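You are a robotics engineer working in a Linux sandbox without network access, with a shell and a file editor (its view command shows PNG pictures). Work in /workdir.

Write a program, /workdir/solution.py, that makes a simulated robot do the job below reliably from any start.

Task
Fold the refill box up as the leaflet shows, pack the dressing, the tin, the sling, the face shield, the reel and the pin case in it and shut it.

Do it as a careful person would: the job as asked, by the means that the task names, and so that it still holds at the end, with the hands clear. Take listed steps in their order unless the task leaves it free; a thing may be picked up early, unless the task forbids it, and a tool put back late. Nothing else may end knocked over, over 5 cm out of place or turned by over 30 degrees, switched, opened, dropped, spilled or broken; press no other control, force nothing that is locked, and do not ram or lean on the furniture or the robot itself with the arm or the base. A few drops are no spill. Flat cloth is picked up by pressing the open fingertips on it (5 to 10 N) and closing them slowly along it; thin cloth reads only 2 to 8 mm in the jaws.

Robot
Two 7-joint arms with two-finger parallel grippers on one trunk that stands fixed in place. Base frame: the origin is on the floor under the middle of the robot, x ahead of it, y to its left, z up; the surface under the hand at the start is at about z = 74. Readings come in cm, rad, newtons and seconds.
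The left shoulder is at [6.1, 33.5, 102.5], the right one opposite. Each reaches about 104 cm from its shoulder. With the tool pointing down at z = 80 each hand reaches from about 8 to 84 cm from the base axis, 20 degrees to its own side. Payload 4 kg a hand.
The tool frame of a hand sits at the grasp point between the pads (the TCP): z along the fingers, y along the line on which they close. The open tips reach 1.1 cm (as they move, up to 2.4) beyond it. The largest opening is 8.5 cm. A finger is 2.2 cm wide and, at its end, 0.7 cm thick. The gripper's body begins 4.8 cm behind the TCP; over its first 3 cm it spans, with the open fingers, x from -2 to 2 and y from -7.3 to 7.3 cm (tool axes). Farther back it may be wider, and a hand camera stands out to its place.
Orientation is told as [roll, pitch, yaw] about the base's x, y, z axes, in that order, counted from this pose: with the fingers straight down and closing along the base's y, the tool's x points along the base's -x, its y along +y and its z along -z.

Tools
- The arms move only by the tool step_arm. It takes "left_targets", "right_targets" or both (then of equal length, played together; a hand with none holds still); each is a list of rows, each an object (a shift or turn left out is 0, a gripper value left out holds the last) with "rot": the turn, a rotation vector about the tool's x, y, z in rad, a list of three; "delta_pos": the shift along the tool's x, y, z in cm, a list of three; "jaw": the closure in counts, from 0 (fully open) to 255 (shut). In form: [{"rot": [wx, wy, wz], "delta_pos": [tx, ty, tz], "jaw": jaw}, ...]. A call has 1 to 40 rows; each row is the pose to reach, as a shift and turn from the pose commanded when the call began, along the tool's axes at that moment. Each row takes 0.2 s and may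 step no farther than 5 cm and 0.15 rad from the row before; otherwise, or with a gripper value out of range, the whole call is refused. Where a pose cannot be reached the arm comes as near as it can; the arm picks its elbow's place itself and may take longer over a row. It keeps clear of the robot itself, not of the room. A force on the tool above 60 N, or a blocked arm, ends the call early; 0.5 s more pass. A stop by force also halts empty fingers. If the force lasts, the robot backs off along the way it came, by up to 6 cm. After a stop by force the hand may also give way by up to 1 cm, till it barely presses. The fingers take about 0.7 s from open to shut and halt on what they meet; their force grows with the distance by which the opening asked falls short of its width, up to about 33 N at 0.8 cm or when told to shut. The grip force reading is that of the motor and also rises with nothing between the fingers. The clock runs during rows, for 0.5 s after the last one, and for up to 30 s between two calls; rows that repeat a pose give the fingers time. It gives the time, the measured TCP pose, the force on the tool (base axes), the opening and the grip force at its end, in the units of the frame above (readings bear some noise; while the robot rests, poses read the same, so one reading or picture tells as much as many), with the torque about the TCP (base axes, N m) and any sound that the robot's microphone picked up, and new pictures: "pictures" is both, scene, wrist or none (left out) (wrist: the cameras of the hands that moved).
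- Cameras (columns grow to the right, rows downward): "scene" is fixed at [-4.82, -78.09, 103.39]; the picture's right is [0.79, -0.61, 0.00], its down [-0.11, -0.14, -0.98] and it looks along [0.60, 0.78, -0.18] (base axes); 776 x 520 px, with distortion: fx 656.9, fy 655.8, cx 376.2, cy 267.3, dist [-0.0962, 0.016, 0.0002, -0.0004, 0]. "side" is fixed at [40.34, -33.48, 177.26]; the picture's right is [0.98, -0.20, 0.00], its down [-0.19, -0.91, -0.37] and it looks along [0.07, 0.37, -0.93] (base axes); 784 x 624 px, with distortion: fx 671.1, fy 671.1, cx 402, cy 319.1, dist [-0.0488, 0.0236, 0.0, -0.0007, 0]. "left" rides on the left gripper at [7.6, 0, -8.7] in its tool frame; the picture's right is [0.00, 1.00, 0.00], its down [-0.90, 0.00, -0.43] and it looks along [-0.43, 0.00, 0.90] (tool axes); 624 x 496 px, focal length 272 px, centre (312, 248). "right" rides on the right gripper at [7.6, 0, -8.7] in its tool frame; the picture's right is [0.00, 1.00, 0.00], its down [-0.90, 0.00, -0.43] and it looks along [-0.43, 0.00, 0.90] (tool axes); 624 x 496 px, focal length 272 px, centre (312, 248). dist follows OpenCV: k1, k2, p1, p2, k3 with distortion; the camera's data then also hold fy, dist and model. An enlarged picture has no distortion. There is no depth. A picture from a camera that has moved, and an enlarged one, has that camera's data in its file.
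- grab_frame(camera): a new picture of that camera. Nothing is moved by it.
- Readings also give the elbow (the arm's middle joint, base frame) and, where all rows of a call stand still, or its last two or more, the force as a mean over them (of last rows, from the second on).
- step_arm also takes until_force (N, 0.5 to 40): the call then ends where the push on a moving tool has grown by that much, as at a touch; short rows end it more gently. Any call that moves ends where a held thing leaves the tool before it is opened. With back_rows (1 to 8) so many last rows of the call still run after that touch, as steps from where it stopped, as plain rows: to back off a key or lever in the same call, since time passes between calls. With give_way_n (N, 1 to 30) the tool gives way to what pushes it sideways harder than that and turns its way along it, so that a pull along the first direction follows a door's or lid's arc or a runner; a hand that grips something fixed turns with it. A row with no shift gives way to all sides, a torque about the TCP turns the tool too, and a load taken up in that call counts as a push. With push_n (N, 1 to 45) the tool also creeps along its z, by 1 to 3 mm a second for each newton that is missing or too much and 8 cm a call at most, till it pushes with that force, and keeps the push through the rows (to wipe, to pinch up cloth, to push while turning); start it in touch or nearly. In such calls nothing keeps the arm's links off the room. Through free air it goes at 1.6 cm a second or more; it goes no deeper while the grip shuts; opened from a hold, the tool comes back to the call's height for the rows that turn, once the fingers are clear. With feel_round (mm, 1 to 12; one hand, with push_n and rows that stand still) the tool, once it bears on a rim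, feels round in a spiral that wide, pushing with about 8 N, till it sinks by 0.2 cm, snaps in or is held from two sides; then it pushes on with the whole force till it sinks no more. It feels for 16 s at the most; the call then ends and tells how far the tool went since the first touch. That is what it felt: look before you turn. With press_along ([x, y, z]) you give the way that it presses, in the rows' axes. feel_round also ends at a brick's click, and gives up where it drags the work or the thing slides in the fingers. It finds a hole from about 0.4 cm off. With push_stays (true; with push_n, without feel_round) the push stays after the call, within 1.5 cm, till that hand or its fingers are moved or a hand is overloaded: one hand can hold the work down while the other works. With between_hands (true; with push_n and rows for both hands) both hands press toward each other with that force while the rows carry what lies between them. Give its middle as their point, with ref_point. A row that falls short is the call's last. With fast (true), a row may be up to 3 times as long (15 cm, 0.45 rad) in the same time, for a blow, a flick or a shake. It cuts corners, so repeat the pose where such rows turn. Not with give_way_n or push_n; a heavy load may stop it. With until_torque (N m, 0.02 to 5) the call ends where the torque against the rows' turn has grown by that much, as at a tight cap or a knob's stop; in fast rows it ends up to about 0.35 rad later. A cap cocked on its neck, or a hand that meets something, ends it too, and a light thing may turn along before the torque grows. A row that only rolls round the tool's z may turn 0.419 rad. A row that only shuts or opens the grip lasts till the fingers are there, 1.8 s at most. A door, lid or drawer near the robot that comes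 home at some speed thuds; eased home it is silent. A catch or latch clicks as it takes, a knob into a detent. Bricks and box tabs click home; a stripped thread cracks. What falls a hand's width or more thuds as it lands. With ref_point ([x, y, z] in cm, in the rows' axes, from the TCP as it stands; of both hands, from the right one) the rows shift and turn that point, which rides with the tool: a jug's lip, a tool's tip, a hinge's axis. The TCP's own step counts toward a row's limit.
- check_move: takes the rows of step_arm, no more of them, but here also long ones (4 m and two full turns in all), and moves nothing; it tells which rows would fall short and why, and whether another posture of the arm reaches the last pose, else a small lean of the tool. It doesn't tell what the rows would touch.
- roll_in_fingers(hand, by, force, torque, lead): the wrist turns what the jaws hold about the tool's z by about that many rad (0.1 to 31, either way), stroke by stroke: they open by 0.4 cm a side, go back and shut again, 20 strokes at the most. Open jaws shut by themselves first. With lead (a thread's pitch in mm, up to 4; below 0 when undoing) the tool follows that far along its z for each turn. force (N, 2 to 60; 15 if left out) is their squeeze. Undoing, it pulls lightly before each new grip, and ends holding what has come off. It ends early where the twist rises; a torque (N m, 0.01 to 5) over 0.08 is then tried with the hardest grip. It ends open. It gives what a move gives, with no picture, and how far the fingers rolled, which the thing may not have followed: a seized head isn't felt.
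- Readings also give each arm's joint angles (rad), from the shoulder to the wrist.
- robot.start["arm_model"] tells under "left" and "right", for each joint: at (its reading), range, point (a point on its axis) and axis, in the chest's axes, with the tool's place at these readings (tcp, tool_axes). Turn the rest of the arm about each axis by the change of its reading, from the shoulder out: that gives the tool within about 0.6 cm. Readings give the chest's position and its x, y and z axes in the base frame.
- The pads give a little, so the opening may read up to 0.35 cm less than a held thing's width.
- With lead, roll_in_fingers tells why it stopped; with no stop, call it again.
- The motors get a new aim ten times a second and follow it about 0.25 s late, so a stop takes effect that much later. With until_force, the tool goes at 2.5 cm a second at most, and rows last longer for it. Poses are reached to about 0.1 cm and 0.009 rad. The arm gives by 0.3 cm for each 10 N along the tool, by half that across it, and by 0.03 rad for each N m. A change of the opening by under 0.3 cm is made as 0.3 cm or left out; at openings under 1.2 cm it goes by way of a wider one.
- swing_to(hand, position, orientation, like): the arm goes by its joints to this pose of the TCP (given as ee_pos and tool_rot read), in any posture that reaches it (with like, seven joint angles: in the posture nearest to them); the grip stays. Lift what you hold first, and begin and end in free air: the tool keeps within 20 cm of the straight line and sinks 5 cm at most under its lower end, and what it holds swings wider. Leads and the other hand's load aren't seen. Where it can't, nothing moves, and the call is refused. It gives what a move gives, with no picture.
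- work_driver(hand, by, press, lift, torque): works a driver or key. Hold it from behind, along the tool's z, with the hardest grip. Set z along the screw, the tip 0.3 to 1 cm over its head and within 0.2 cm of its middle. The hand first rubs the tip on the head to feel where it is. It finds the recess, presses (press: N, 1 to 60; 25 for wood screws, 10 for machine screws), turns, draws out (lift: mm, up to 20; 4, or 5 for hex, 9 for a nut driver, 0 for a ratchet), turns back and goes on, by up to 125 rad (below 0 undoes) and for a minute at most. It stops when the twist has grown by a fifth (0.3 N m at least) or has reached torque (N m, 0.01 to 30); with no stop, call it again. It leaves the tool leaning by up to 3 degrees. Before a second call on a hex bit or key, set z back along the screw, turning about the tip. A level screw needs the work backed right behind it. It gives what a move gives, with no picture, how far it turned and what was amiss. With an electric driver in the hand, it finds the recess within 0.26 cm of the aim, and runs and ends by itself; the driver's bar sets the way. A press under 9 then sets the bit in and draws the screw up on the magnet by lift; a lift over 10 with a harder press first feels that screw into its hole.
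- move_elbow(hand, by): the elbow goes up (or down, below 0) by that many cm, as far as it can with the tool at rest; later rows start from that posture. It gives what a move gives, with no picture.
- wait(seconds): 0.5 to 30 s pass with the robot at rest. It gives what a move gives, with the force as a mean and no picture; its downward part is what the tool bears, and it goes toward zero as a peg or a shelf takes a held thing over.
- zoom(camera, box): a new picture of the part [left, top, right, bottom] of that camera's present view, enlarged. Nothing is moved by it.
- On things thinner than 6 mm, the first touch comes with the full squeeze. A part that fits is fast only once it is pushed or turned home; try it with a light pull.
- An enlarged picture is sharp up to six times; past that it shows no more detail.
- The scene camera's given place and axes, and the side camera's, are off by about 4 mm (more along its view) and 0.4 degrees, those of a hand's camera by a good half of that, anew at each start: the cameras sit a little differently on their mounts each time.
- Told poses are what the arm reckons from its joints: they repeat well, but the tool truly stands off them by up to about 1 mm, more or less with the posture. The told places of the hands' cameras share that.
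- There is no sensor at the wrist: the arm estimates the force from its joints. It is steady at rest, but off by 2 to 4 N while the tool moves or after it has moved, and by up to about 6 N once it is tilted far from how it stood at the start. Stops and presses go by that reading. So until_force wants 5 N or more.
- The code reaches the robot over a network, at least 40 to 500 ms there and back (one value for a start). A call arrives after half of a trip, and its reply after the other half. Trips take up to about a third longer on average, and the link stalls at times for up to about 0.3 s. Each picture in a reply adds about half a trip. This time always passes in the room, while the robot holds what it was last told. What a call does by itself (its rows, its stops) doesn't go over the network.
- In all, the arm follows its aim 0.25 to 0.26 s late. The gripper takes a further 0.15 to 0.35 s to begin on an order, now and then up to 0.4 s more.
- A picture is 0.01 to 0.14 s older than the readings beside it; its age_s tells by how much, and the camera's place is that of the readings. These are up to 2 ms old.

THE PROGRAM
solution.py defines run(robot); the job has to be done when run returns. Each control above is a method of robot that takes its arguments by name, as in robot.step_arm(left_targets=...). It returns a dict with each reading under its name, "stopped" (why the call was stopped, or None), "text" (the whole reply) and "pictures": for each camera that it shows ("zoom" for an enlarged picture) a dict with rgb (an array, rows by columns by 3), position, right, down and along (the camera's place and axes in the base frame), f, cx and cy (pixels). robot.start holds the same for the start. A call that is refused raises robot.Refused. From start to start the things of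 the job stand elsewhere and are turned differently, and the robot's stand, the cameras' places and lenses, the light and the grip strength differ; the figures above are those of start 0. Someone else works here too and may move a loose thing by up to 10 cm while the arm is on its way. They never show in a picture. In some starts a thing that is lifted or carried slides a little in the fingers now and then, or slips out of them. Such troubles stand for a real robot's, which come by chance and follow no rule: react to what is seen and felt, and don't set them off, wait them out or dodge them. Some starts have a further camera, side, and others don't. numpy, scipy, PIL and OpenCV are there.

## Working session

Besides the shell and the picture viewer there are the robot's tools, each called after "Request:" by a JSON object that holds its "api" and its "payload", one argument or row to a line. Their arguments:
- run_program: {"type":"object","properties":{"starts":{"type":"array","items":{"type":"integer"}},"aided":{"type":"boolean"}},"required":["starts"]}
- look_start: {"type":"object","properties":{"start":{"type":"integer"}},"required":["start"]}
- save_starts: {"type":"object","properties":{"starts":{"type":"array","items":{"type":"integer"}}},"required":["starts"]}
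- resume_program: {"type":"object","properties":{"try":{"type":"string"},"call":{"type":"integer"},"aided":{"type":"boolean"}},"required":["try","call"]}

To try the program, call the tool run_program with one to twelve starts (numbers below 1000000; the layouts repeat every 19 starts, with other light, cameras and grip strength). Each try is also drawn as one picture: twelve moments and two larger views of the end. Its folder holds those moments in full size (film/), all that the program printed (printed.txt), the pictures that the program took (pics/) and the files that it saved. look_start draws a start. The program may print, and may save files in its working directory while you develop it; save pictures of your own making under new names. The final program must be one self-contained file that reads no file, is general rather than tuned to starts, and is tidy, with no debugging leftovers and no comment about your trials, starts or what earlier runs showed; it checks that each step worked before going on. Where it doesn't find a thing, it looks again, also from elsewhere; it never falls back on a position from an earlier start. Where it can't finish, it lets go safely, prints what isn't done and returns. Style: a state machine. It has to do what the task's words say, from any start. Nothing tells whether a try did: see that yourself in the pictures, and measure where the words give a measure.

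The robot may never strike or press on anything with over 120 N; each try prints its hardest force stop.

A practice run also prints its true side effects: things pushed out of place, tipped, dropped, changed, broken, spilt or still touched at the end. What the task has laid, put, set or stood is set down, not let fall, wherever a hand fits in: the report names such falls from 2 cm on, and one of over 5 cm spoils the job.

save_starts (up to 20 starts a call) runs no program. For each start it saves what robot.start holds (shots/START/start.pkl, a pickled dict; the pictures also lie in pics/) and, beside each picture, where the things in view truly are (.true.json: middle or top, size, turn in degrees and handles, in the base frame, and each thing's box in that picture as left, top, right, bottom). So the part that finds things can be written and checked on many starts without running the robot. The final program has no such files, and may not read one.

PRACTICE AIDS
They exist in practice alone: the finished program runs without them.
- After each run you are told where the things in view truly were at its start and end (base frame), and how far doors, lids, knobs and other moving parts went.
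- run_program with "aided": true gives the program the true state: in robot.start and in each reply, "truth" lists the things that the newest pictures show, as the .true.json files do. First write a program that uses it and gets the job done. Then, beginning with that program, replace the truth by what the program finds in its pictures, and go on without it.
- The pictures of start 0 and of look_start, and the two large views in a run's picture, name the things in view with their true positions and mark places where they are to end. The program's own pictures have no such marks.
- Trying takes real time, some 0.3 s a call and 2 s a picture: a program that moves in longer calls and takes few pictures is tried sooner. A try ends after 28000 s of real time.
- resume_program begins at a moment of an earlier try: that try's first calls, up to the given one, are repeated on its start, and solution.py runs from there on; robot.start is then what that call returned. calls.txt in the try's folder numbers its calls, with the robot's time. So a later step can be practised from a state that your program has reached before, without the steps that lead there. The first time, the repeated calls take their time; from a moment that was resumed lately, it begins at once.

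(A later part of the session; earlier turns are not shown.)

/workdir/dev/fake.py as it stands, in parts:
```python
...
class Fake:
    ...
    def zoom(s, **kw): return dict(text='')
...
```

```bash
cd /workdir && cat dev/src/b_hand.py dev/dbg.py dev/ops.py
```

```text
# ---------------------------------------------------------------- moving the hands

class Trouble(Exception):
    """A step did not come out as it should."""


class Hand:
    """One arm with its gripper. Keeps the commanded pose, from which rows are counted."""

    def __init__(self, robot, readings, side):
        self.robot, self.readings, self.side = robot, readings, side
        self.arm = Kinematics(readings, side)
        self.other = None
        self.pose = self.measured(OPEN)

    def measured(self, width=None):
        R = Rotation.from_euler('xyz', self.readings[self.side + '_tool_rot']).as_matrix() @ TOOL_DOWN
        return Pose(np.array(self.readings[self.side + '_ee_pos']), R, self.pose.width if width is None else width)

    @property
    def joints(self):
        return np.array(self.readings[self.side + '_joint angles'])

    @property
    def opening(self):
        return self.readings[self.side + '_grip_width']

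    @property
    def force(self):
        return np.array(self.readings[self.side + '_wrist_force'])

    def row(self, pose):
        return {'delta_pos': (self.pose.R.T @ (pose.p - self.pose.p)).tolist(),
                'rot': rotvec(self.pose.R.T @ pose.R).tolist(),
                'jaw': jaw_counts(pose.width)}

    def follow(self, poses, step=4.9, angle=0.148, carrying=False, **options):
        """Pass through the poses, each with its fingers the way round that lies nearest."""
        while True:
            path = [self.pose]
            for pose in poses:
                pose = pose if pose.R[:, 1] @ path[-1].R[:, 1] > 0 else pose.flipped()
                path += between(path[-1], pose, step, angle)
            part, poses = path[1:41], path[41:]
            reply = self.robot.step_arm(**{self.side + '_targets': [self.row(q) for q in part]}, **options)
            self.readings.update(reply)
            self.pose, stopped = part[-1], reply['stopped']
            here = self.measured()
            slack = 1.5 + 0.15 * np.linalg.norm(self.force)
            astray = max(np.linalg.norm(here.p - self.pose.p), 15 * np.linalg.norm(rotvec(here.R.T @ self.pose.R))) > slack
            if stopped and 'left the tool' in stopped and not carrying:
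                row = re.search(r'row (\d+)', stopped)
                self.pose, poses = here, part[int(row[1]) - 1 if row else -1:] + poses
            elif stopped or 'push_n' in options:
                self.pose = here if astray or 'until_force' not in options else Pose(here.p, self.pose.R, here.width)
                if stopped and 'until_force' not in options:
                    raise Trouble(f'the {self.side} hand was stopped: {stopped}')
                return reply
            elif astray:
                self.pose = here
                raise Trouble(f'the {self.side} hand fell short')
            if not poses:
                return reply

    def shift(self, by, **options):
        return self.follow([self.pose.shifted(by)], **options)

    def feel(self, by, force=5):
        """Shift until something is touched; tells whether it was."""
        return bool(self.shift(by, until_force=force)['stopped'])

    def against(self, pose, force, point):
        """The pose to command so that the tool keeps this one while a force acts on it at a point."""
        shift, spin = self.arm.give(self.joints, force, point)
        return Pose(pose.p - shift, turn(-spin) @ pose.R, pose.width)

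    def room(self, poses):
        """Least distance from the other arm along the poses; None where they are out of reach."""
        other = self.other.arm.balls(self.other.pose, self.other.joints)
        q, least = self.joints, np.inf
        for pose in poses:
            q = self.arm.solve(pose, q)
            if q is None:
                return None
            least = min(least, gap(self.arm.balls(pose, q), other))
        return least

    def flight(self, goal, height, long_way, detour):
        """Poses that rise to the height, cross over while turning and come down at the goal."""
        a, level = self.pose, max(TABLE + height, min(self.pose.p[2], goal.p[2]))
        start, end = (vec(q.p[0], q.p[1], max(q.p[2], level)) for q in (a, goal))
        axis = np.cross(a.R[:, 2], goal.R[:, 2])
        tilt = axis / max(np.linalg.norm(axis), 1e-9) * np.arccos(np.clip(a.R[:, 2] @ goal.R[:, 2], -1, 1))
        roll = rotvec((turn(tilt) @ a.R).T @ goal.R)[2]
        roll -= 2 * np.pi * np.sign(roll) * long_way
        length = np.linalg.norm(end - start) + 2 * np.linalg.norm(detour)
        count = int(max(length / 4.8, np.hypot(roll, np.linalg.norm(tilt)) / 0.145)) + 1
        crossing = [Pose(start + (end - start) * t + detour * np.sin(np.pi * t),
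                         turn(tilt * t) @ a.R @ turn(UP * roll * t), goal.width)
                    for t in np.arange(1, count + 1) / count]
        return [Pose(start, a.R, a.width)] + crossing + [goal]

    def travel(self, work, height=12, either_way=True, **options):
        """Go through free air to the first of these poses, turned so that all of them can be reached."""
        aside = EY if self.side == 'left' else -EY
        best = None
        for detour in (0 * UP, 10 * aside, 20 * aside + 5 * UP):
            for poses in (work, [q.flipped() for q in work])[:1 + either_way]:
                for long_way in (False, True):
                    path = self.flight(poses[0], height, long_way, detour)
                    room = self.room(path[1:-1:2] + poses)
                    if room is not None:
                        merit = 25 * min(room, 2.5) - len(path)
                        if best is None or merit > best[0]:
                            best = merit, room, path
            if best and best[1] > 1.5:
                break
        if best is None or best[1] < -0.5:
            raise Trouble(f'no free way for the {self.side} hand')
        self.planned = best[1]
        return self.follow(best[2], **options)


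def jaw_counts(width):
    return int(round(np.clip(255 * (1 - width / OPEN), 0, 255)))


# ---- development only
np.set_printoptions(precision=2, suppress=True, linewidth=200)
_log = open('log.txt', 'w')
def log(*a): print(*a, file=_log, flush=True)
class Spy:
    def __init__(s, robot):
        s.r = robot; s.start = robot.start; s.Refused = robot.Refused; s.n = 0; s.truth = robot.start.get('truth'); s.last = dict(robot.start); s.known = {}; s.note()
        if 'arm_model' not in s.start: s.start = {**s.start, **MODEL}
    def note(s):
        for x in s.truth or []: s.known[x['name'].replace('refill box ', '')] = dict(x, n=s.n)
    def __getattr__(s, name):
        def f(**kw):
            r = getattr(s.r, name)(**kw); s.n += 1; s.last.update(r)
            if r.get('truth'): s.truth = r['truth']; s.note()
            ex = [l for l in r['text'].split('\n') if not l.startswith(('time', 'left_', 'right_', 'chest', 'left joints', 'right joints')) and 'times; it has' not in l and 'force on the tool changed' not in l and l.strip() and name not in ('zoom', 'grab_frame')]
            if ex: log('      (%d %s)' % (s.n, name), ' / '.join(ex)[:300])
            return r
        return f
    def frame(s):
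        b = s.known['refill box']; ax = [v for k, v in s.known.items() if k in ('front wall', 'back wall') and v['n'] == b['n']]
        return Frame(b['centre'][0], b['centre'][1], b['yaw'])
    def angles(s):
        ab = lambda k: ''.join(w[0] for w in k.split()).upper()
        t = ' '.join(f"{ab(k)}={v['now']:.0f}" + ('' if v['n'] >= s.known['refill box']['n'] else '?') for k, v in sorted(s.known.items()) if 'now' in v and abs(v['now']) > .5)
        b = s.known.get('refill box')
        return t + (f" box={b['centre']},{b['yaw']:.0f},{b['tilt']}" if b else '')
    def show(s, tag, *hands):
        log(f"[{s.n}] {tag} t={s.last['time']:.0f}", *(f"|{h.side[0]} e={h.measured().p - h.pose.p} F={h.force} w={h.opening:.2f}" for h in hands), s.angles() if s.truth else '')
    def snap(s, P, half=65, cam='scene'):
        if not hasattr(s, '_c') or not isinstance(s.__dict__.get('_c'), dict): s._c = {}
        if cam not in s._c: s._c[cam] = (s.r.start.get('pictures') or {}).get(cam) or s.grab_frame(camera=cam)['pictures'][cam]
        c = s._c[cam]; d = P - np.array(c['position']); z = d @ c['along']; u = c['f'] * (d @ c['right']) / z + c['cx']; v = c['f'] * (d @ c['down']) / z + c['cy']
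        H, Wd = c['rgb'].shape[:2]; hv = half * H / Wd; u = np.clip(u, half, Wd - half); v = np.clip(v, hv, H - hv)
        s.zoom(camera=cam, box=[int(u - half), int(v - hv), int(u + half), int(v + hv)])
def hands(robot):
    rd = dict(robot.start); L, R = Hand(robot, rd, 'left'), Hand(robot, rd, 'right'); L.other, R.other = R, L
    for h in (L, R): h.pose.width = OPEN if h.opening > 8.3 else 0 if h.opening < .5 else h.opening
    return L, R
def bear(S, h, force, zero, against=0 * UP, point=None):
    h.rest = h.pose; point = h.pose.tips() if point is None else point
    want = force * UP + against
    way = -unit(h.arm.give(h.joints, force * UP, point)[0] * vec(.38, .38, 1) + h.arm.give(h.joints, against, point)[0] * .5)
    h.follow([h.pose] * 6, push_n=float(-want @ way), push_stays=True, press_along=(h.pose.R.T @ way).tolist())
    S.show('   bear %s' % way, h); h.zero = zero; h.point = point

def hold(S, h, box, x, y, toward, lean, width=OPEN, force=36, z=0, against=0 * UP):
    toward = unit(toward); across = np.cross(UP, toward)
    P = box.place([tips_at(vec(x, y, z + 1.5 + 1.1 * sin(lean)), leaning(toward, lean), across, width)])[0]
    if P.R[2, 0] < 0: P = P.flipped()
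    h.travel([P], either_way=False); S.show('hold: room=%.1f q=%s' % (h.planned, h.joints), h)
    zero = h.force
    h.feel(-3 * UP, 6); S.show('  touch %s' % box.to_local(h.measured().tips()), h)
    bear(S, h, force, zero, against)

def release(h, up=3):
    if getattr(h, 'rest', None):
        log('   release', h.force, h.measured().p - h.rest.p)
        here = h.measured(); h.pose = Pose(h.against(here, h.force - h.zero, h.point).p, h.rest.R, here.width)
        try: h.follow([Pose(here.p, h.rest.R, here.width), Pose(here.p + up * UP, h.rest.R, here.width)])
        except Trouble as e: log(e)
        log('   released', h.measured().p - h.pose.p); h.rest = None; h.pose = h.measured(); return
    try: h.follow([h.pose.shifted(up * UP)])
    except Trouble as e: log(e)
    h.pose = h.measured()

def park(h, box):
    s = 1 if h.side == 'left' else -1
    p = h.pose.p; h.follow([Pose(vec(p[0], p[1], max(p[2], TABLE + 13)), h.pose.R, h.pose.width), Pose(vec(np.clip(p[0], 40, 55), box.y + s * 24, TABLE + 16), h.pose.R, h.pose.width)])

def lift(S, h, box, hinge, out, L, want, first=40, extra=(), back=True):
    z = leaning(out, 4)
    def at(x, zz, w=OPEN, s=0 * UP): return box.place([finger_at(hinge + out * x + UP * zz + s, z, out, w)])[0]
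    h.travel([at(L + .8, 1.2), at(L * cos(first), L * sin(first))] + [f(at) for f in extra]); S.show('lift: room=%.1f q=%s' % (h.planned, h.joints), h)
    p0 = h.pose
    h.feel(-2.2 * UP); z0 = 1.2 + (h.pose.p - p0.p)[2] + .02
    x = L - .085 * want
    for i in range(4):
        h.follow([at(x, z0)] * 2); f = h.force @ box.axes @ out
        e = L + .8 + (box.axes.T @ (h.measured().p - p0.p)) @ out
        S.show('  z0=%.2f pre=%.2f e=%.2f f=%.1f' % (z0, L - x, e - L, f), h)
        if f > want - 1.5: break
        x -= min(.7, (want - f) * .12)
    d = e - L
    h.follow([at(x - L + L * cos(a), z0 + L * sin(a) - a / 200) for a in np.linspace(0, first, int(first / 11) + 2)[1:]]); S.show('  first', h)
    if back: h.follow([at(L * cos(first) + d + 1, z0 + L * sin(first)), at(e + .5, z0 + 1.2), at(e + .4, z0 + .1)])
    return at, d, z0

def crease(S, h, box, hinge, out, L, want, over=180, dwell=8, slide=0 * UP, narrow=OPEN):
    r2 = L - .9 if L < 5 else 4
    at, d, z0 = lift(S, h, box, hinge, out, L, want, extra=[lambda at: at(-r2 / 2, r2, narrow, slide * .6), lambda at: at(-r2, .4, narrow, slide)])
    arc = lambda r, a: at(r * cos(a) + d * .5, r * sin(a) + z0 + .25, narrow, slide * np.clip((a - 96) / 40, 0, 1))
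    h.follow([at(L * cos(a) + d - .7, z0 + max(.1, L * sin(a) - 1.0), np.interp(a, [50, 90], [OPEN, narrow])) for a in (15, 26, 37, 48, 59, 70, 80, 90)]
             + [arc(r2, a) for a in np.linspace(112, over, 6)] + [arc(r2, over)] * dwell); S.show('  over', h)
    h.follow([arc(r2, a) for a in np.linspace(over, 70, 4)[1:]] + [arc(r2 + 3, 70)]); S.show('  back')

def side(S, h, box, sx, y, back=True):
    L = 5.0
    at, d, z0 = lift(S, h, box, vec(sx * 10.66, y, 0), sx * EX, L, 13, extra=[lambda at: at(0, 4)])
    h.follow([at(L * cos(a) + d - .7, z0 + max(.1, L * sin(a) - 1.0)) for a in (15, 26, 37, 48, 59, 70)] + [at(d + .4, 4)] + [at(d - .3, 4)] * 3); S.show('  up', h)
    if back: h.follow([at(d + 4.6, 3.6), at(d + 4.6, 9)]); S.show('  back')

def preroll(S, h, box):
    L = 5.05
    at, d, z0 = lift(S, h, box, vec(0, -12.9, 0), -EY, L, 12, first=50, extra=[lambda at: at(-3.6, .5, 4)])
    F = lambda y, z, lean=4, w=4: box.place([finger_at(vec(0, y - d, z + z0), leaning(-EY, lean), -EY, w)])[0]
    h.follow([at(L * cos(a) + d - .7, z0 + max(.1, L * sin(a) - 1.0), np.interp(a, [37, 80], [OPEN, 4])) for a in (15, 26, 37, 48, 59, 70, 80)]
             + [F(-12.2, 4.0), F(-11, 3.6), F(-10, 2.8), F(-9.5, 1.8), F(-9.3, 1.0)] + [F(-9.3, .2)] * 10); S.show('  p3', h)
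    h.follow([F(-9.5, 2), F(-11.5, 4), F(-14.5, 4.5), F(-15, 8, w=OPEN)]); S.show('  back')

def fwset(S, h, box):
    at, d, z0 = lift(S, h, box, vec(-2.5, -7.66, 0), -EY, 5.2, 12, first=68, back=False)
    h.follow([at(6.5, 4), at(7, 9)]); S.show('  set', h)

def straddle(S, h, box):
    along = unit(-UP + EX * .27 - EY * .25)
    P = lambda z: box.place([finger_at(vec(11.3, 2.5, z), along, EX, 8)])[0]
    h.follow([P(3.6)], step=.7, angle=.06); S.show('  straddle', h)
    h.feel(-2.5 * UP, 7); S.show('  touch %s' % box.to_local(h.measured().tips()), h)
    h.press(35); S.show('  held %s' % box.to_local(h.measured().tips()), h)

def corner(box, x, y, z, theta, lean, w):
    u = vec(cos(theta), -sin(theta), 0); v = np.cross(UP, u)
    return box.place([finger_at(vec(x, y, z) - 1.1 * v, leaning(u, lean), u, w)])[0]

def diagonal(S, h, box):
    C = lambda *a: corner(box, *a)
    sn = lambda: S.snap(box.to_base(vec(-5, -6, 3)), 70)
    a = [C(-11.0, -13.3, 1.0, 60, 9, OPEN), C(-10.0, -13.3, 1.0, 60, 9, OPEN), C(-8.6, -13.3, 1.8, 60, 9, OPEN), C(-7.2, -13.3, 2.1, 60, 9, OPEN), C(-6.2, -13.3, 2.1, 60, 9, OPEN), C(-6.2, -13.3, 1.2, 60, 9, OPEN)]
    b = [C(-6.2, -7.66 - 5.3 * cos(t) + .3, 5.0 * sin(t) - 1.4, 60, np.interp(t, [30, 90], [9, 0]), OPEN) for t in np.linspace(32, 90, 7)]
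    c = [C(-6.2, -7.5, 3.5, 60, 22, OPEN), C(-5, -7.5, 3.5, 90, 24, OPEN)]
    d = [C(-5, -7.5, z, 90, l, w) for z, l, w in ((3.7, 28, 4.6), (2.3, 19, 3.9), (2.0, 8, 2.5), (2.0, 0, 1.4))]
    h.travel(a + b + c + d); S.show('diag: room=%.1f q=%s' % (h.planned, h.joints), h); sn()
    h.follow(a[1:], step=1); S.show(' a', h); sn()
    h.follow(b, step=1); S.show(' b', h); sn()
    h.follow(c[:1], angle=.07); S.show(' c1', h); sn()
    h.follow(c[1:]); S.show(' c2', h)
    for i, q in enumerate(d):
        h.follow(smooth(h.pose, q, 5) + [q]); S.show(' d%d' % i, h); sn()

def smooth(a, b, n):
    b = b if b.R[:, 1] @ a.R[:, 1] > 0 else b.flipped()
    spin = rotvec(a.R.T @ b.R)
    return [Pose(a.p + (b.p - a.p) * t, a.R @ turn(spin * t), a.width + (b.width - a.width) * t) for t in np.arange(1, n + 1) / n]

def raise_lid(S, h, box):
    at, d, z0 = lift(S, h, box, vec(0, 12.56, 0), EY, 14.45, 10, first=45, back=False)

def fork(box, bw, ld, r, lean, w=4, x=0):
    phi = bw + ld
    P = vec(x, 7.66 + 4.9 * cos(bw) + r * cos(phi) + .15 * sin(phi), .15 + 4.9 * sin(bw) + r * sin(phi) - .15 * cos(phi))
    along = leaning(EY, lean); upper = vec(0, -cos(lean), sin(lean))
    s = np.sign(upper @ vec(0, -sin(phi), cos(phi)))
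    Q = box.place([tips_at(P - 1.1 * upper * s, along, EX, w)])[0]
    return Q if Q.R[2, 0] > 0 else Q.flipped()
```

```bash
cd /workdir && for f in dev/e11.py dev/e12.py dev/e13.py dev/e14.py dev/e15.py dev/e16.py dev/fake.py dev/mk.sh; do echo "#### $f"; cat $f; done; head -c 600 dev/model.py; cat runs/029_start10/log.txt | cut -c1-220
```

```text
#### dev/e11.py
def run(robot):
    S = Spy(robot); L, R = hands(S); box = S.frame()
    ear = lambda h, sx, sy: crease(S, h, S.frame(), vec(sx * (13.8 if sy > 0 else 12.9), sy * 7.33, 0), sy * EY, 5.78, 8, over=172, dwell=0, narrow=5)
    park(L, box)
    hold(S, R, box, -1.5, -1.5, vec(-.6, -.8, 0), 30, width=6)
    ear(L, 1, -1); ear(L, 1, 1); ear(L, -1, 1)
    park(L, box); release(R); park(R, box)
    hold(S, L, S.frame(), 3, 4.5, vec(.4, 1, 0), 30, width=5)
    ear(R, -1, -1)
    preroll(S, R, S.frame())
    fwset(S, R, S.frame())
    side(S, R, S.frame(), -1, -1)
    park(R, box); release(L); park(L, box)
    hold(S, R, S.frame(), -6, -1, vec(-1, -.3, 0), 20, width=5)
    side(S, L, S.frame(), 1, 2.5, back=False)
    straddle(S, L, S.frame())
    release(R)
    diagonal(S, R, S.frame())
#### dev/e12.py
def run(robot):
    S = Spy(robot); L, R = hands(S); box = S.frame(); h = R
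    C = lambda *a: corner(box, *a)
    sn = lambda: S.snap(box.to_base(vec(-5, -6, 3)), 70)
    h.follow([C(-6.2, -7.5, 3.7, 60, 25, OPEN), C(-5, -7.5, 3.7, 90, 38, OPEN)], angle=.1); S.show(' c', h)
    d = [C(-5, -7.5, z, 90, l, w) for z, l, w in ((3.7, 40, 4.8), (3.2, 25, 4.2), (2.5, 15, 3.6), (2.0, 6, 2.4), (2.0, 0, 1.5), (2.0, 0, 1.1), (2, 0, .8))]
    for i, q in enumerate(d):
        h.follow(smooth(h.pose, q, 5) + [q]); S.show(' d%d' % i, h)
        if i > 1: sn()
    h.follow([C(-5, -8.2, 2.2, 90, 0, 3)] * 3); S.show(' open', h)
    h.shift(8 * UP); S.show(' up', h); sn()
#### dev/e13.py
def run(robot):
    S = Spy(robot); L, R = hands(S); box = Frame(51.5, 19.05, 0); h = R
    C = lambda *a: corner(box, *a)
    sn = lambda: S.snap(box.to_base(vec(-5, -6, 3)), 70)
    h.pose.width = 0
    d = [C(-5, -7.45, z, 90, l, w) for z, l, w in ((1.8, 0, 0), (1.8, 6, 0), (1.8, 12, 0), (1.5, 6, 0), (1.2, 0, 0), (.8, 0, 0))]
    for i, q in enumerate(d):
        h.follow(smooth(h.pose, q, 3) + [q]); S.show(' d%d g=%.0f' % (i, S.last['right_grasp_force']), h)
    sn()
    h.follow([C(-5, -8.6, 1.7, 90, 0, 3)] * 3); S.show(' open', h)
    h.shift(8 * UP); S.show(' up', h); sn()
    L.pose.width = OPEN
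    release(L); L.shift(vec(2, 0, 8)); S.show(' free', L); S.snap(box.to_base(vec(0, 0, 3)), 110, 'side')
#### dev/e14.py
def run(robot):
    S = Spy(robot); L, R = hands(S); box = Frame(50.4, 19.2, -1)
    park(L, box)
    hold(S, R, box, 0, 15, vec(0, -1, 0), 34, width=5, force=42); box = S.frame()
    crease(S, L, S.frame(), vec(10.2, 22.5, 0), EX, 4.1, 12, narrow=5)
    crease(S, L, S.frame(), vec(-10.2, 22.5, 0), -EX, 4.1, 12, narrow=5)
    crease(S, L, S.frame(), vec(0, 26.85, 0), EY, 4.1, 13, narrow=4)
    S.snap(box.to_base(vec(0, 20, 2)), 110, 'side')
#### dev/e15.py
def run(robot):
    S = Spy(robot); L, R = hands(S); box = S.frame()
    park(L, box); release(R)
    hold(S, R, S.frame(), 0, 15, vec(0, -1, 0), 34, width=5)
    crease(S, L, S.frame(), vec(-10.2, 21.8, 0), -EX, 4.1, 13, narrow=5)
    park(L, box); release(R)
    hold(S, R, S.frame(), 0, -1.5, vec(0, -1, 0), 22, width=6, force=25); box = S.frame()
    raise_lid(S, L, box)
    S.snap(box.to_base(vec(0, 15, 6)), 130)
#### dev/e16.py
def run(robot):
    S = Spy(robot); L, R = hands(S); box = S.frame()
    L.follow([L.pose.shifted(vec(0, 7, 0)), L.pose.shifted(vec(0, 9, 4))]); S.show('off', L)
    release(R); R.shift(5 * UP)
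    hold(S, R, S.frame(), 0, -6.5, vec(0, -1, 0), 45, width=4, force=12, z=5.0); box = S.frame()
    sn = lambda: S.snap(box.to_base(vec(0, 3, 8)), 110)
    P = [fork(box, 0, 10, 12.5, 55), fork(box, 15, 22, 12, 52), fork(box, 40, 25, 11, 45), fork(box, 65, 28, 10, 35), fork(box, 90, 30, 9, 30), fork(box, 90, 42, 9, 25), fork(box, 90, 55, 9, 20)]
    L.travel([P[0].shifted(box.axes @ vec(0, 4, .6))] + P, either_way=False); S.show('under', L)
    for q in P: L.follow([q], step=2); S.show(' p', L, R)
    sn(); release(R, 1); R.shift(vec(0, -8, 4))
    for ld in (65, 72, 76, 82, 88, 92):
        L.follow([fork(box, 90, ld, 9.5, 15)], step=1); S.show(' ld%d' % ld, L)
        if ld in (72, 82, 92): sn()
    L.shift(vec(0, 0, 2), step=.5); S.show('up2', L); L.shift(vec(0, 0, 12)); S.show('free', L); sn()
    S.wait(seconds=5); L.shift(UP); S.show('later', L)
#### dev/fake.py
"""Kinematic stand-in for the robot: follows rows exactly, touches stop half way."""
import pickle, json, sys, os, numpy as np
from scipy.spatial.transform import Rotation as Rot
class Fake:
    class Refused(Exception): pass
    def __init__(s, k, M):
        s.start = pickle.load(open(f'/workdir/shots/{k}/start.pkl', 'rb')); s.M = M
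        s.start['truth'] = json.load(open(f'/workdir/shots/{k}/pics/000_side.true.json'))['things']
        s.st = dict(s.start); s.kin = {h: M.Kinematics(s.start, h) for h in ('left', 'right')}
    def step_arm(s, **kw):
        s.st['stopped'] = None
        for h in ('left', 'right'):
            rows = kw.get(h + '_targets')
            if not rows: continue
            assert len(rows) <= 40
            p = np.array(s.st[h + '_ee_pos']); R = Rot.from_euler('xyz', s.st[h + '_tool_rot']).as_matrix() @ s.M.TOOL_DOWN; q = np.array(s.st[h + '_joint angles'])
            for r in rows:
                d = np.array(r['delta_pos'])
                if 'until_force' in kw: d = d * .5; s.st['stopped'] = 'touch'
                P = s.M.Pose(p + R @ d, R @ Rot.from_rotvec(r['rot']).as_matrix(), 0)
                q2 = s.kin[h].solve(P, q)
                if q2 is None: print('  FAKE: short', h, P.p, q); break
                q = q2; s.st['time'] += .2
                s.st[h + '_ee_pos'] = P.p.tolist(); s.st[h + '_tool_rot'] = Rot.from_matrix(P.R @ s.M.TOOL_DOWN).as_euler('xyz').tolist(); s.st[h + '_joint angles'] = q.tolist(); s.st[h + '_grip_width'] = 8.5 * (1 - r['jaw'] / 255)
        s.st['time'] += .8
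        return dict(s.st, text='')
    def zoom(s, **kw): return dict(text='')
    def wait(s, seconds): return dict(s.st, text='')
if __name__ == '__main__':
    os.chdir('/workdir/tmp'); sys.path.insert(0, '/workdir'); import solution as M
    M.run(Fake(int(sys.argv[1]), M))
#### dev/mk.sh
#!/bin/bash
cd /workdir; cat "$@" > solution.py; python3 -c "import ast;ast.parse(open('/workdir/solution.py').read())"
MODEL = {'arm_model': {'left': {'at': [0.13055, 0.60511, -0.53477, 1.30114, 0.30421, 1.31633, 2.47802], 'range': [[-3.05433, 3.05433], [-2.19911, 2.19911], [-3.05433, 3.05433], [0.03491, 2.53073], [-3.05433, 3.05433], [-2.04204, 2.04204], [-3.05433, 3.05433]], 'point': [[6.0, 33.0, -12.84], [6.07, 33.53, 0.0], [18.02, 32.61, 17.3], [29.55, 30.54, 34.79], [45.1, 17.62, 29.71], [53.17, 11.29, 27.04], [53.15, 11.29, 10.29]], 'axis': [[0.0, 0.0, -1.0], [0.1302, 0.9915, 0.0], [0.5639, -0.0741, 0.8225], [0.5277, 0.7985, -0.2899], [0.7625, -0.5956, -0.2525], [0.6155, 0.7881, -0.0001], [-0.0007, 0.000[1] off t=332 |l e=[ 0.09 -0.42 -0.35] F=[-0.5  0.  -0.3] w=8.52 FW=90 IW=97 LBE=88 LS=89 L=46? LF=95 RLW=95? RS=89 WT=82 box=[50.8, 18.3, 74.1],-2,0
the right hand fell short
[4] hold: room=20.4 q=[-0.08  1.08 -0.93  1.7   0.26  0.25  0.96] t=337 |r e=[0.13 0.05 0.09] F=[1.3 0.4 1.5] w=4.00 FW=90 IW=97 LBE=88? LLW=95 LS=89 L=13 LF=95 RBE=88? RLW=95? RS=89 WT=82 box=[50.8, 18.2, 74.2],-2,0
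[5]   touch [ 0.07 -6.46  6.14] t=339 |r e=[0. 0. 0.] F=[ 1.1 -0.6  1.4] w=4.00 FW=90 IW=97 LBE=88? LLW=95 LS=89 L=13 LF=95 RBE=88? RLW=95? RS=89 WT=82 box=[50.8, 18.2, 74.2],-2,0
[6]    bear [-0.16 -0.18 -0.97] t=341 |r e=[0. 0. 0.] F=[ 0.6  0.  12.6] w=4.04 FW=90 IW=97 LBE=88? LLW=95 LS=89 L=13 LF=95 RBE=88? RLW=95? RS=89 WT=82 box=[50.8, 18.2, 74.2],-2,0
      (7 step_arm) the left forearm leant on something, up to 47 N / hardest press of base, trunk or arm so far: 34 N / stops so far: 1 / stopped in row 31 (left hand): the arm was blocked; the commanded pose is now the 
```

View /workdir/start0/pics/000_scene.png

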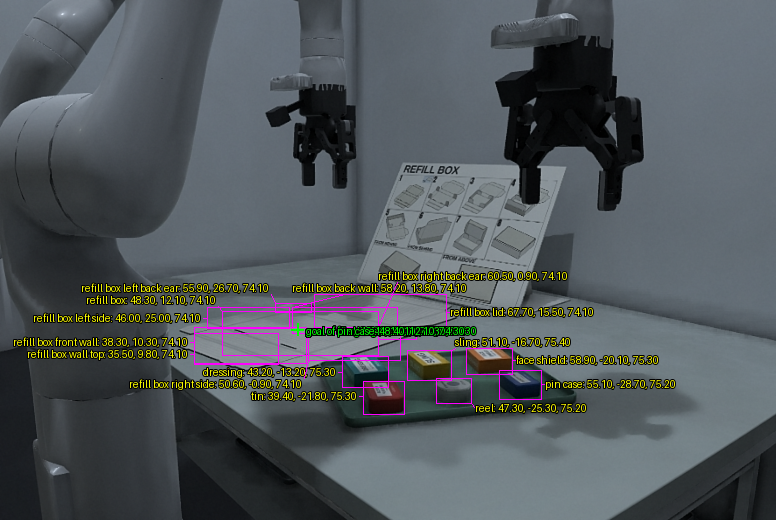

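```bash
cd /workdir && ls runs/00[2-4]*/pics | head -40; ls runs/028_start10 runs/028_start10/pics runs/028_start10/film; cat runs/028_start10/log.txt | cut -c1-200; ls tmp; cat shots/0/pics/000_side.true.json | head -c 3500
```

```text
runs/002_start0/pics:
000_left.json
000_left.png
000_right.json
000_right.png
000_scene.json
000_scene.png
000_side.json
000_side.png
001_zoom.json
001_zoom.png
002_zoom.json
002_zoom.png
003_zoom.json
003_zoom.png
004_zoom.json
004_zoom.png
005_zoom.json
005_zoom.png
006_zoom.json
006_zoom.png
007_zoom.json
007_zoom.png

runs/003_start10/pics:
000_left.json
000_left.png
000_right.json
000_right.png
000_scene.json
000_scene.png
000_side.json
000_side.png
001_zoom.json
001_zoom.png
002_zoom.json
002_zoom.png
003_zoom.json
003_zoom.png

runs/028_start10:
calls.txt
film
film.png
log.txt
pics
printed.txt
solution.py

runs/028_start10/film:
00_282s.png
01_282s.png
02_298s.png
03_298s.png
04_298s.png
05_316s.png
06_316s.png
07_331s.png
08_331s.png
09_331s.png
10_331s.png
11_331s.png

runs/028_start10/pics:
200_scene.json
200_scene.png
201_zoom.json
201_zoom.png
the right hand fell short
[3] hold: room=1.5 q=[ 0.6   1.26 -0.66  0.9   0.32  0.63  0.64] t=289 |r e=[-0.02 -0.09 -0.23] F=[0.5 0.2 1.1] w=5.00 LBE=88 LS=89 LF=95 RBE=88 RLW=95 RS=89? box=[50.9, 19.3, 74.2],-1,0
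[4]   touch [ 0.02 14.96  1.04] t=291 |r e=[0. 0. 0.] F=[ 0.5 -0.3  1.8] w=5.00 LBE=88 LS=89 LF=95 RBE=88 RLW=95 RS=89? box=[51.0, 19.4, 74.2],-1,0
[5]    bear [-0.27 -0.37 -0.89] t=293 |r e=[0. 0. 0.] F=[ 3.9  9.  24.3] w=5.24 LBE=88 LS=89 LF=95 RBE=88 RLW=95 RS=89? box=[51.0, 19.3, 74.1],-1,0
[6] lift: room=1.6 q=[-0.11  0.6   0.19  2.24 -0.46  0.28 -0.85] t=297 |l e=[-0.05 -0.01 -0.03] F=[-0.2 -0.8 -0.2] w=8.48 LBE=88 LS=89 LF=95 RBE=88 RLW=95 RS=89? box=[51.0, 19.2, 74.1],-1,0
[8]   z0=0.02 pre=1.10 e=-0.36 f=13.5 t=300 |l e=[-0.75 -0.04 -0.12] F=[-13.5  -0.8   2. ] w=8.56 LBE=88 LS=89 LF=95 RBE=88 RLW=95 RS=89? box=[50.9, 19.0, 74.2],-2,0
[9]   first t=301 |l e=[-0.67 -0.06 -0.09] F=[-13.4   0.2   2.2] w=8.56 LBE=88 LLW=38 LS=89 LF=95 RBE=88 RLW=95 RS=89? box=[51.0, 18.9, 74.2],-2,0
[11]   over t=309 |l e=[ 0.15 -0.    0.33] F=[-1.3 -2.4  7.5] w=5.04 LBE=88 LLW=172 LS=89 LF=95 RBE=88 RLW=95 RS=89? box=[51.0, 18.9, 74.2],-2,0
[12]   back t=310 LBE=88 LLW=95 LS=89 LF=95 RBE=88 RLW=95 RS=89? box=[51.0, 18.9, 74.2],-2,0
   release [ 3.9  4.8 31.4] [-0.08 -0.48 -0.19]
      (14 step_arm) stopped in row 2 (right hand): the held thing left the tool; the commanded pose is now the measured one
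   released [ 0.06 -0.04  0.01]
[16] hold: room=9.2 q=[ 0.42  1.05 -0.58  1.28  0.33  0.65  0.62] t=316 |r e=[0.03 0.03 0.05] F=[0.1 0.4 1.4] w=6.00 FW=90 IW=97 LBE=88 LLW=95? LS=89 LF=95? RBE=88 RLW=95? RS=89 WT=82 box=[51.0, 18.9,
[17]   touch [ 0.   -1.4   0.83] t=318 |r e=[0. 0. 0.] F=[-0.4 -0.4  1.6] w=6.00 FW=90 IW=97 LBE=88 LLW=95? LS=89 LF=95? RBE=88 RLW=95? RS=89 WT=82 box=[51.0, 19.0, 74.1],-2,0
[18]    bear [-0.33 -0.44 -0.83] t=320 |r e=[0. 0. 0.] F=[ 4.1  6.8 17.2] w=6.24 FW=90 IW=97 LBE=88 LLW=95? LS=89 LF=95? RBE=88 RLW=95? RS=89 WT=82 box=[50.9, 18.8, 74.1],-2,0
[19] lift: room=8.2 q=[ 0.16  0.84  0.66  1.77 -0.76  0.84 -2.22] t=324 |l e=[ 0.06  0.13 -0.04] F=[-1.1 -1.1 -0.4] w=8.52 FW=90 IW=97 LBE=88? LLW=95 LS=89 LF=95 RBE=88? RLW=95 RS=89? WT=82 box=[50.9,
[21]   z0=-0.01 pre=0.85 e=-0.36 f=7.1 t=327 |l e=[0.04 0.49 0.03] F=[-1.8  7.2 -0.9] w=8.56 FW=90 IW=97 LBE=88? LLW=95 LS=89 LF=95 RBE=88? RLW=95 RS=89? WT=82 box=[50.8, 18.5, 74.1],-2,0
[22]   z0=-0.01 pre=1.19 e=-0.59 f=9.1 t=328 |l e=[0.03 0.6  0.  ] F=[-0.7  9.1  0.2] w=8.56 FW=90 IW=97 LBE=88? LLW=95 LS=89 LF=95 RBE=88? RLW=95 RS=89? WT=82 box=[50.8, 18.3, 74.1],-2,0
[23]   first t=330 |l e=[0.05 0.39 0.19] F=[-2.9  6.1  4.5] w=8.56 FW=90 IW=97 LBE=88? LLW=95? LS=89 L=46 LF=95 RBE=88? RLW=95 RS=89 WT=82 box=[50.8, 18.3, 74.1],-2,0
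a.png
b.png
fit.py
log.txt
maps.py
q.py
sides_a.png
sides_b.png
walls.py
{"time_s": 0.0, "things": [{"name": "refill box", "centre": [48.3, 12.1, 74.1], "size": [21.3, 15.3, 0.3], "yaw": -80.0, "tilt": 0, "foot_top_z": [74.0, 74.3], "box": [328, 225, 459, 366]}, {"name": "dressing", "centre": [43.2, -13.2, 75.3], "size": [6.6, 4.4, 1.8], "yaw": 68.0, "tilt": 0, "foot_top_z": [74.4, 76.2], "box": [374, 420, 410, 469]}, {"name": "refill box inside", "top": [48.4, 12.1, 74.3], "size": [18.6, 11.6], "yaw": -80.0}, {"name": "tin", "centre": [39.4, -21.8, 75.3], "size": [5.8, 4.0, 1.8], "yaw": 61.0, "tilt": 0, "foot_top_z": [74.4, 76.2], "box": [362, 483, 396, 520]}, {"name": "sling", "centre": [51.1, -16.7, 75.4], "size": [5.6, 3.8, 2.0], "yaw": 71.0, "tilt": 0, "foot_top_z": [74.4, 76.4], "box": [433, 435, 463, 477]}, {"name": "face shield", "centre": [58.9, -20.1, 75.3], "size": [5.0, 4.6, 1.9], "yaw": 63.0, "tilt": 0, "foot_top_z": [74.4, 76.3], "box": [485, 446, 523, 488]}, {"name": "reel", "centre": [47.3, -25.3, 75.2], "size": [4.2, 4.2, 1.7], "yaw": 64.0, "tilt": 0, "foot_top_z": [74.4, 76.1], "box": [421, 504, 451, 534]}, {"name": "pin case", "centre": [55.1, -28.7, 75.2], "size": [5.0, 3.4, 1.7], "yaw": 67.0, "tilt": 0, "foot_top_z": [74.4, 76.1], "box": [479, 512, 508, 549]}, {"name": "refill box back wall", "centre": [58.2, 13.8, 74.1], "moves": "turns", "axis": [0.18, -0.98, 0.0], "pivot": [55.8, 13.4, 74.1], "now": -0.0, "shut_open": [90.0, 0.0], "box": [410, 222, 487, 332]}, {"name": "refill box right side", "centre": [50.6, -0.9, 74.1], "moves": "turns", "axis": [-0.98, -0.18, 0.0], "pivot": [50.1, 1.6, 74.1], "now": 0.0, "shut_open": [90.0, 0.0], "box": [374, 333, 470, 392]}, {"name": "refill box right back ear", "centre": [60.5, 0.9, 74.1], "handles": [[62.5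, 1.7, 74.1]], "moves": "turns", "axis": [0.18, -0.98, 0.0], "pivot": [57.8, 0.4, 74.1], "now": 0.0, "shut_open": [90.0, 0.0], "box": [459, 322, 498, 357]}, {"name": "refill box front wall", "centre": [38.3, 10.3, 74.1], "moves": "turns", "axis": [-0.18, 0.98, 0.0], "pivot": [40.7, 10.7, 74.1], "now": -0.0, "shut_open": [90.0, 0.0], "box": [300, 255, 372, 377]}, {"name": "refill box lid", "centre": [67.7, 15.5, 74.1], "moves": "turns", "axis": [0.18, -0.98, 0.0], "pivot": [60.6, 14.3, 74.1], "now": 0.0, "shut_open": [90.0, 0.0], "box": [448, 193, 563, 319]}, {"name": "refill box left side", "centre": [46.0, 25.0, 74.1], "moves": "turns", "axis": [0.98, 0.18, 0.0], "pivot": [46.4, 22.5, 74.1], "now": 0.0, "shut_open": [90.0, 0.0], "box": [320, 204, 409, 254]}, {"name": "refill box left back ear", "centre": [55.9, 26.7, 74.1], "handles": [[58.1, 26.1, 74.1]], "moves": "turns", "axis": [0.18, -0.98, 0.0], "pivot": [53.1, 26.3, 74.1], "now": 0.0, "shut_open": [90.0, 0.0], "box": [399, 199, 434, 225]}, {"name": "refill box wall top", "centre": [35.5, 9.8, 74.1], "moves": "turns", "axis": [-0.18, 0.98, 0.0], "pivot": [35.9, 9.8, 74.1], "now": -0.0, "shut_open": [90.0, 0.0], "box": [297, 266, 343, 376]}]}
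```

```bash
cd /workdir && python3 -c "
from PIL import Image
import glob
fs=sorted(glob.glob('runs/002_start0/pics/*zoom.png'))
for f in fs: print(f, Image.open(f).size)
"; python3 dev/sheet.py runs/002_start0 'pics/*zoom.png' 3 600 2>&1 | tail -1; cat dev/sheet.py
```

```text
runs/002_start0/pics/001_zoom.png (776, 519)
runs/002_start0/pics/002_zoom.png (776, 519)
runs/002_start0/pics/003_zoom.png (776, 519)
runs/002_start0/pics/004_zoom.png (776, 519)
runs/002_start0/pics/005_zoom.png (776, 519)
runs/002_start0/pics/006_zoom.png (784, 630)
runs/002_start0/pics/007_zoom.png (784, 630)
import sys,glob,cv2,numpy as np
d=sys.argv[1] if len(sys.argv)>1 and sys.argv[1]!='-' else sorted(glob.glob('/workdir/runs/*'))[-1]
pat=sys.argv[2] if len(sys.argv)>2 else 'pics/*zoom.png'
cols=int(sys.argv[3]) if len(sys.argv)>3 else 3
w=int(sys.argv[4]) if len(sys.argv)>4 else 520
fs=sorted(glob.glob(d+'/'+pat))
if len(sys.argv)>5: fs=eval('fs['+sys.argv[5]+']')
ims=[]
for f in fs:
    im=cv2.imread(f); im=cv2.convertScaleAbs(im,alpha=min(2.5,215/np.percentile(im,97)))
    im=cv2.resize(im,(w,int(w*im.shape[0]/im.shape[1])),interpolation=cv2.INTER_AREA); cv2.putText(im,f.split('/')[-1][:-4],(3,14),0,.5,(0,0,255),1); ims.append(im)
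H=max(i.shape[0] for i in ims); ims=[np.pad(i,((0,H-i.shape[0]),(0,0),(0,0))) for i in ims]
while len(ims)%cols: ims.append(ims[0]*0)
cv2.imwrite('/workdir/tmp/b.png',np.vstack([np.hstack(ims[i:i+cols]) for i in range(0,len(ims),cols)]))
```

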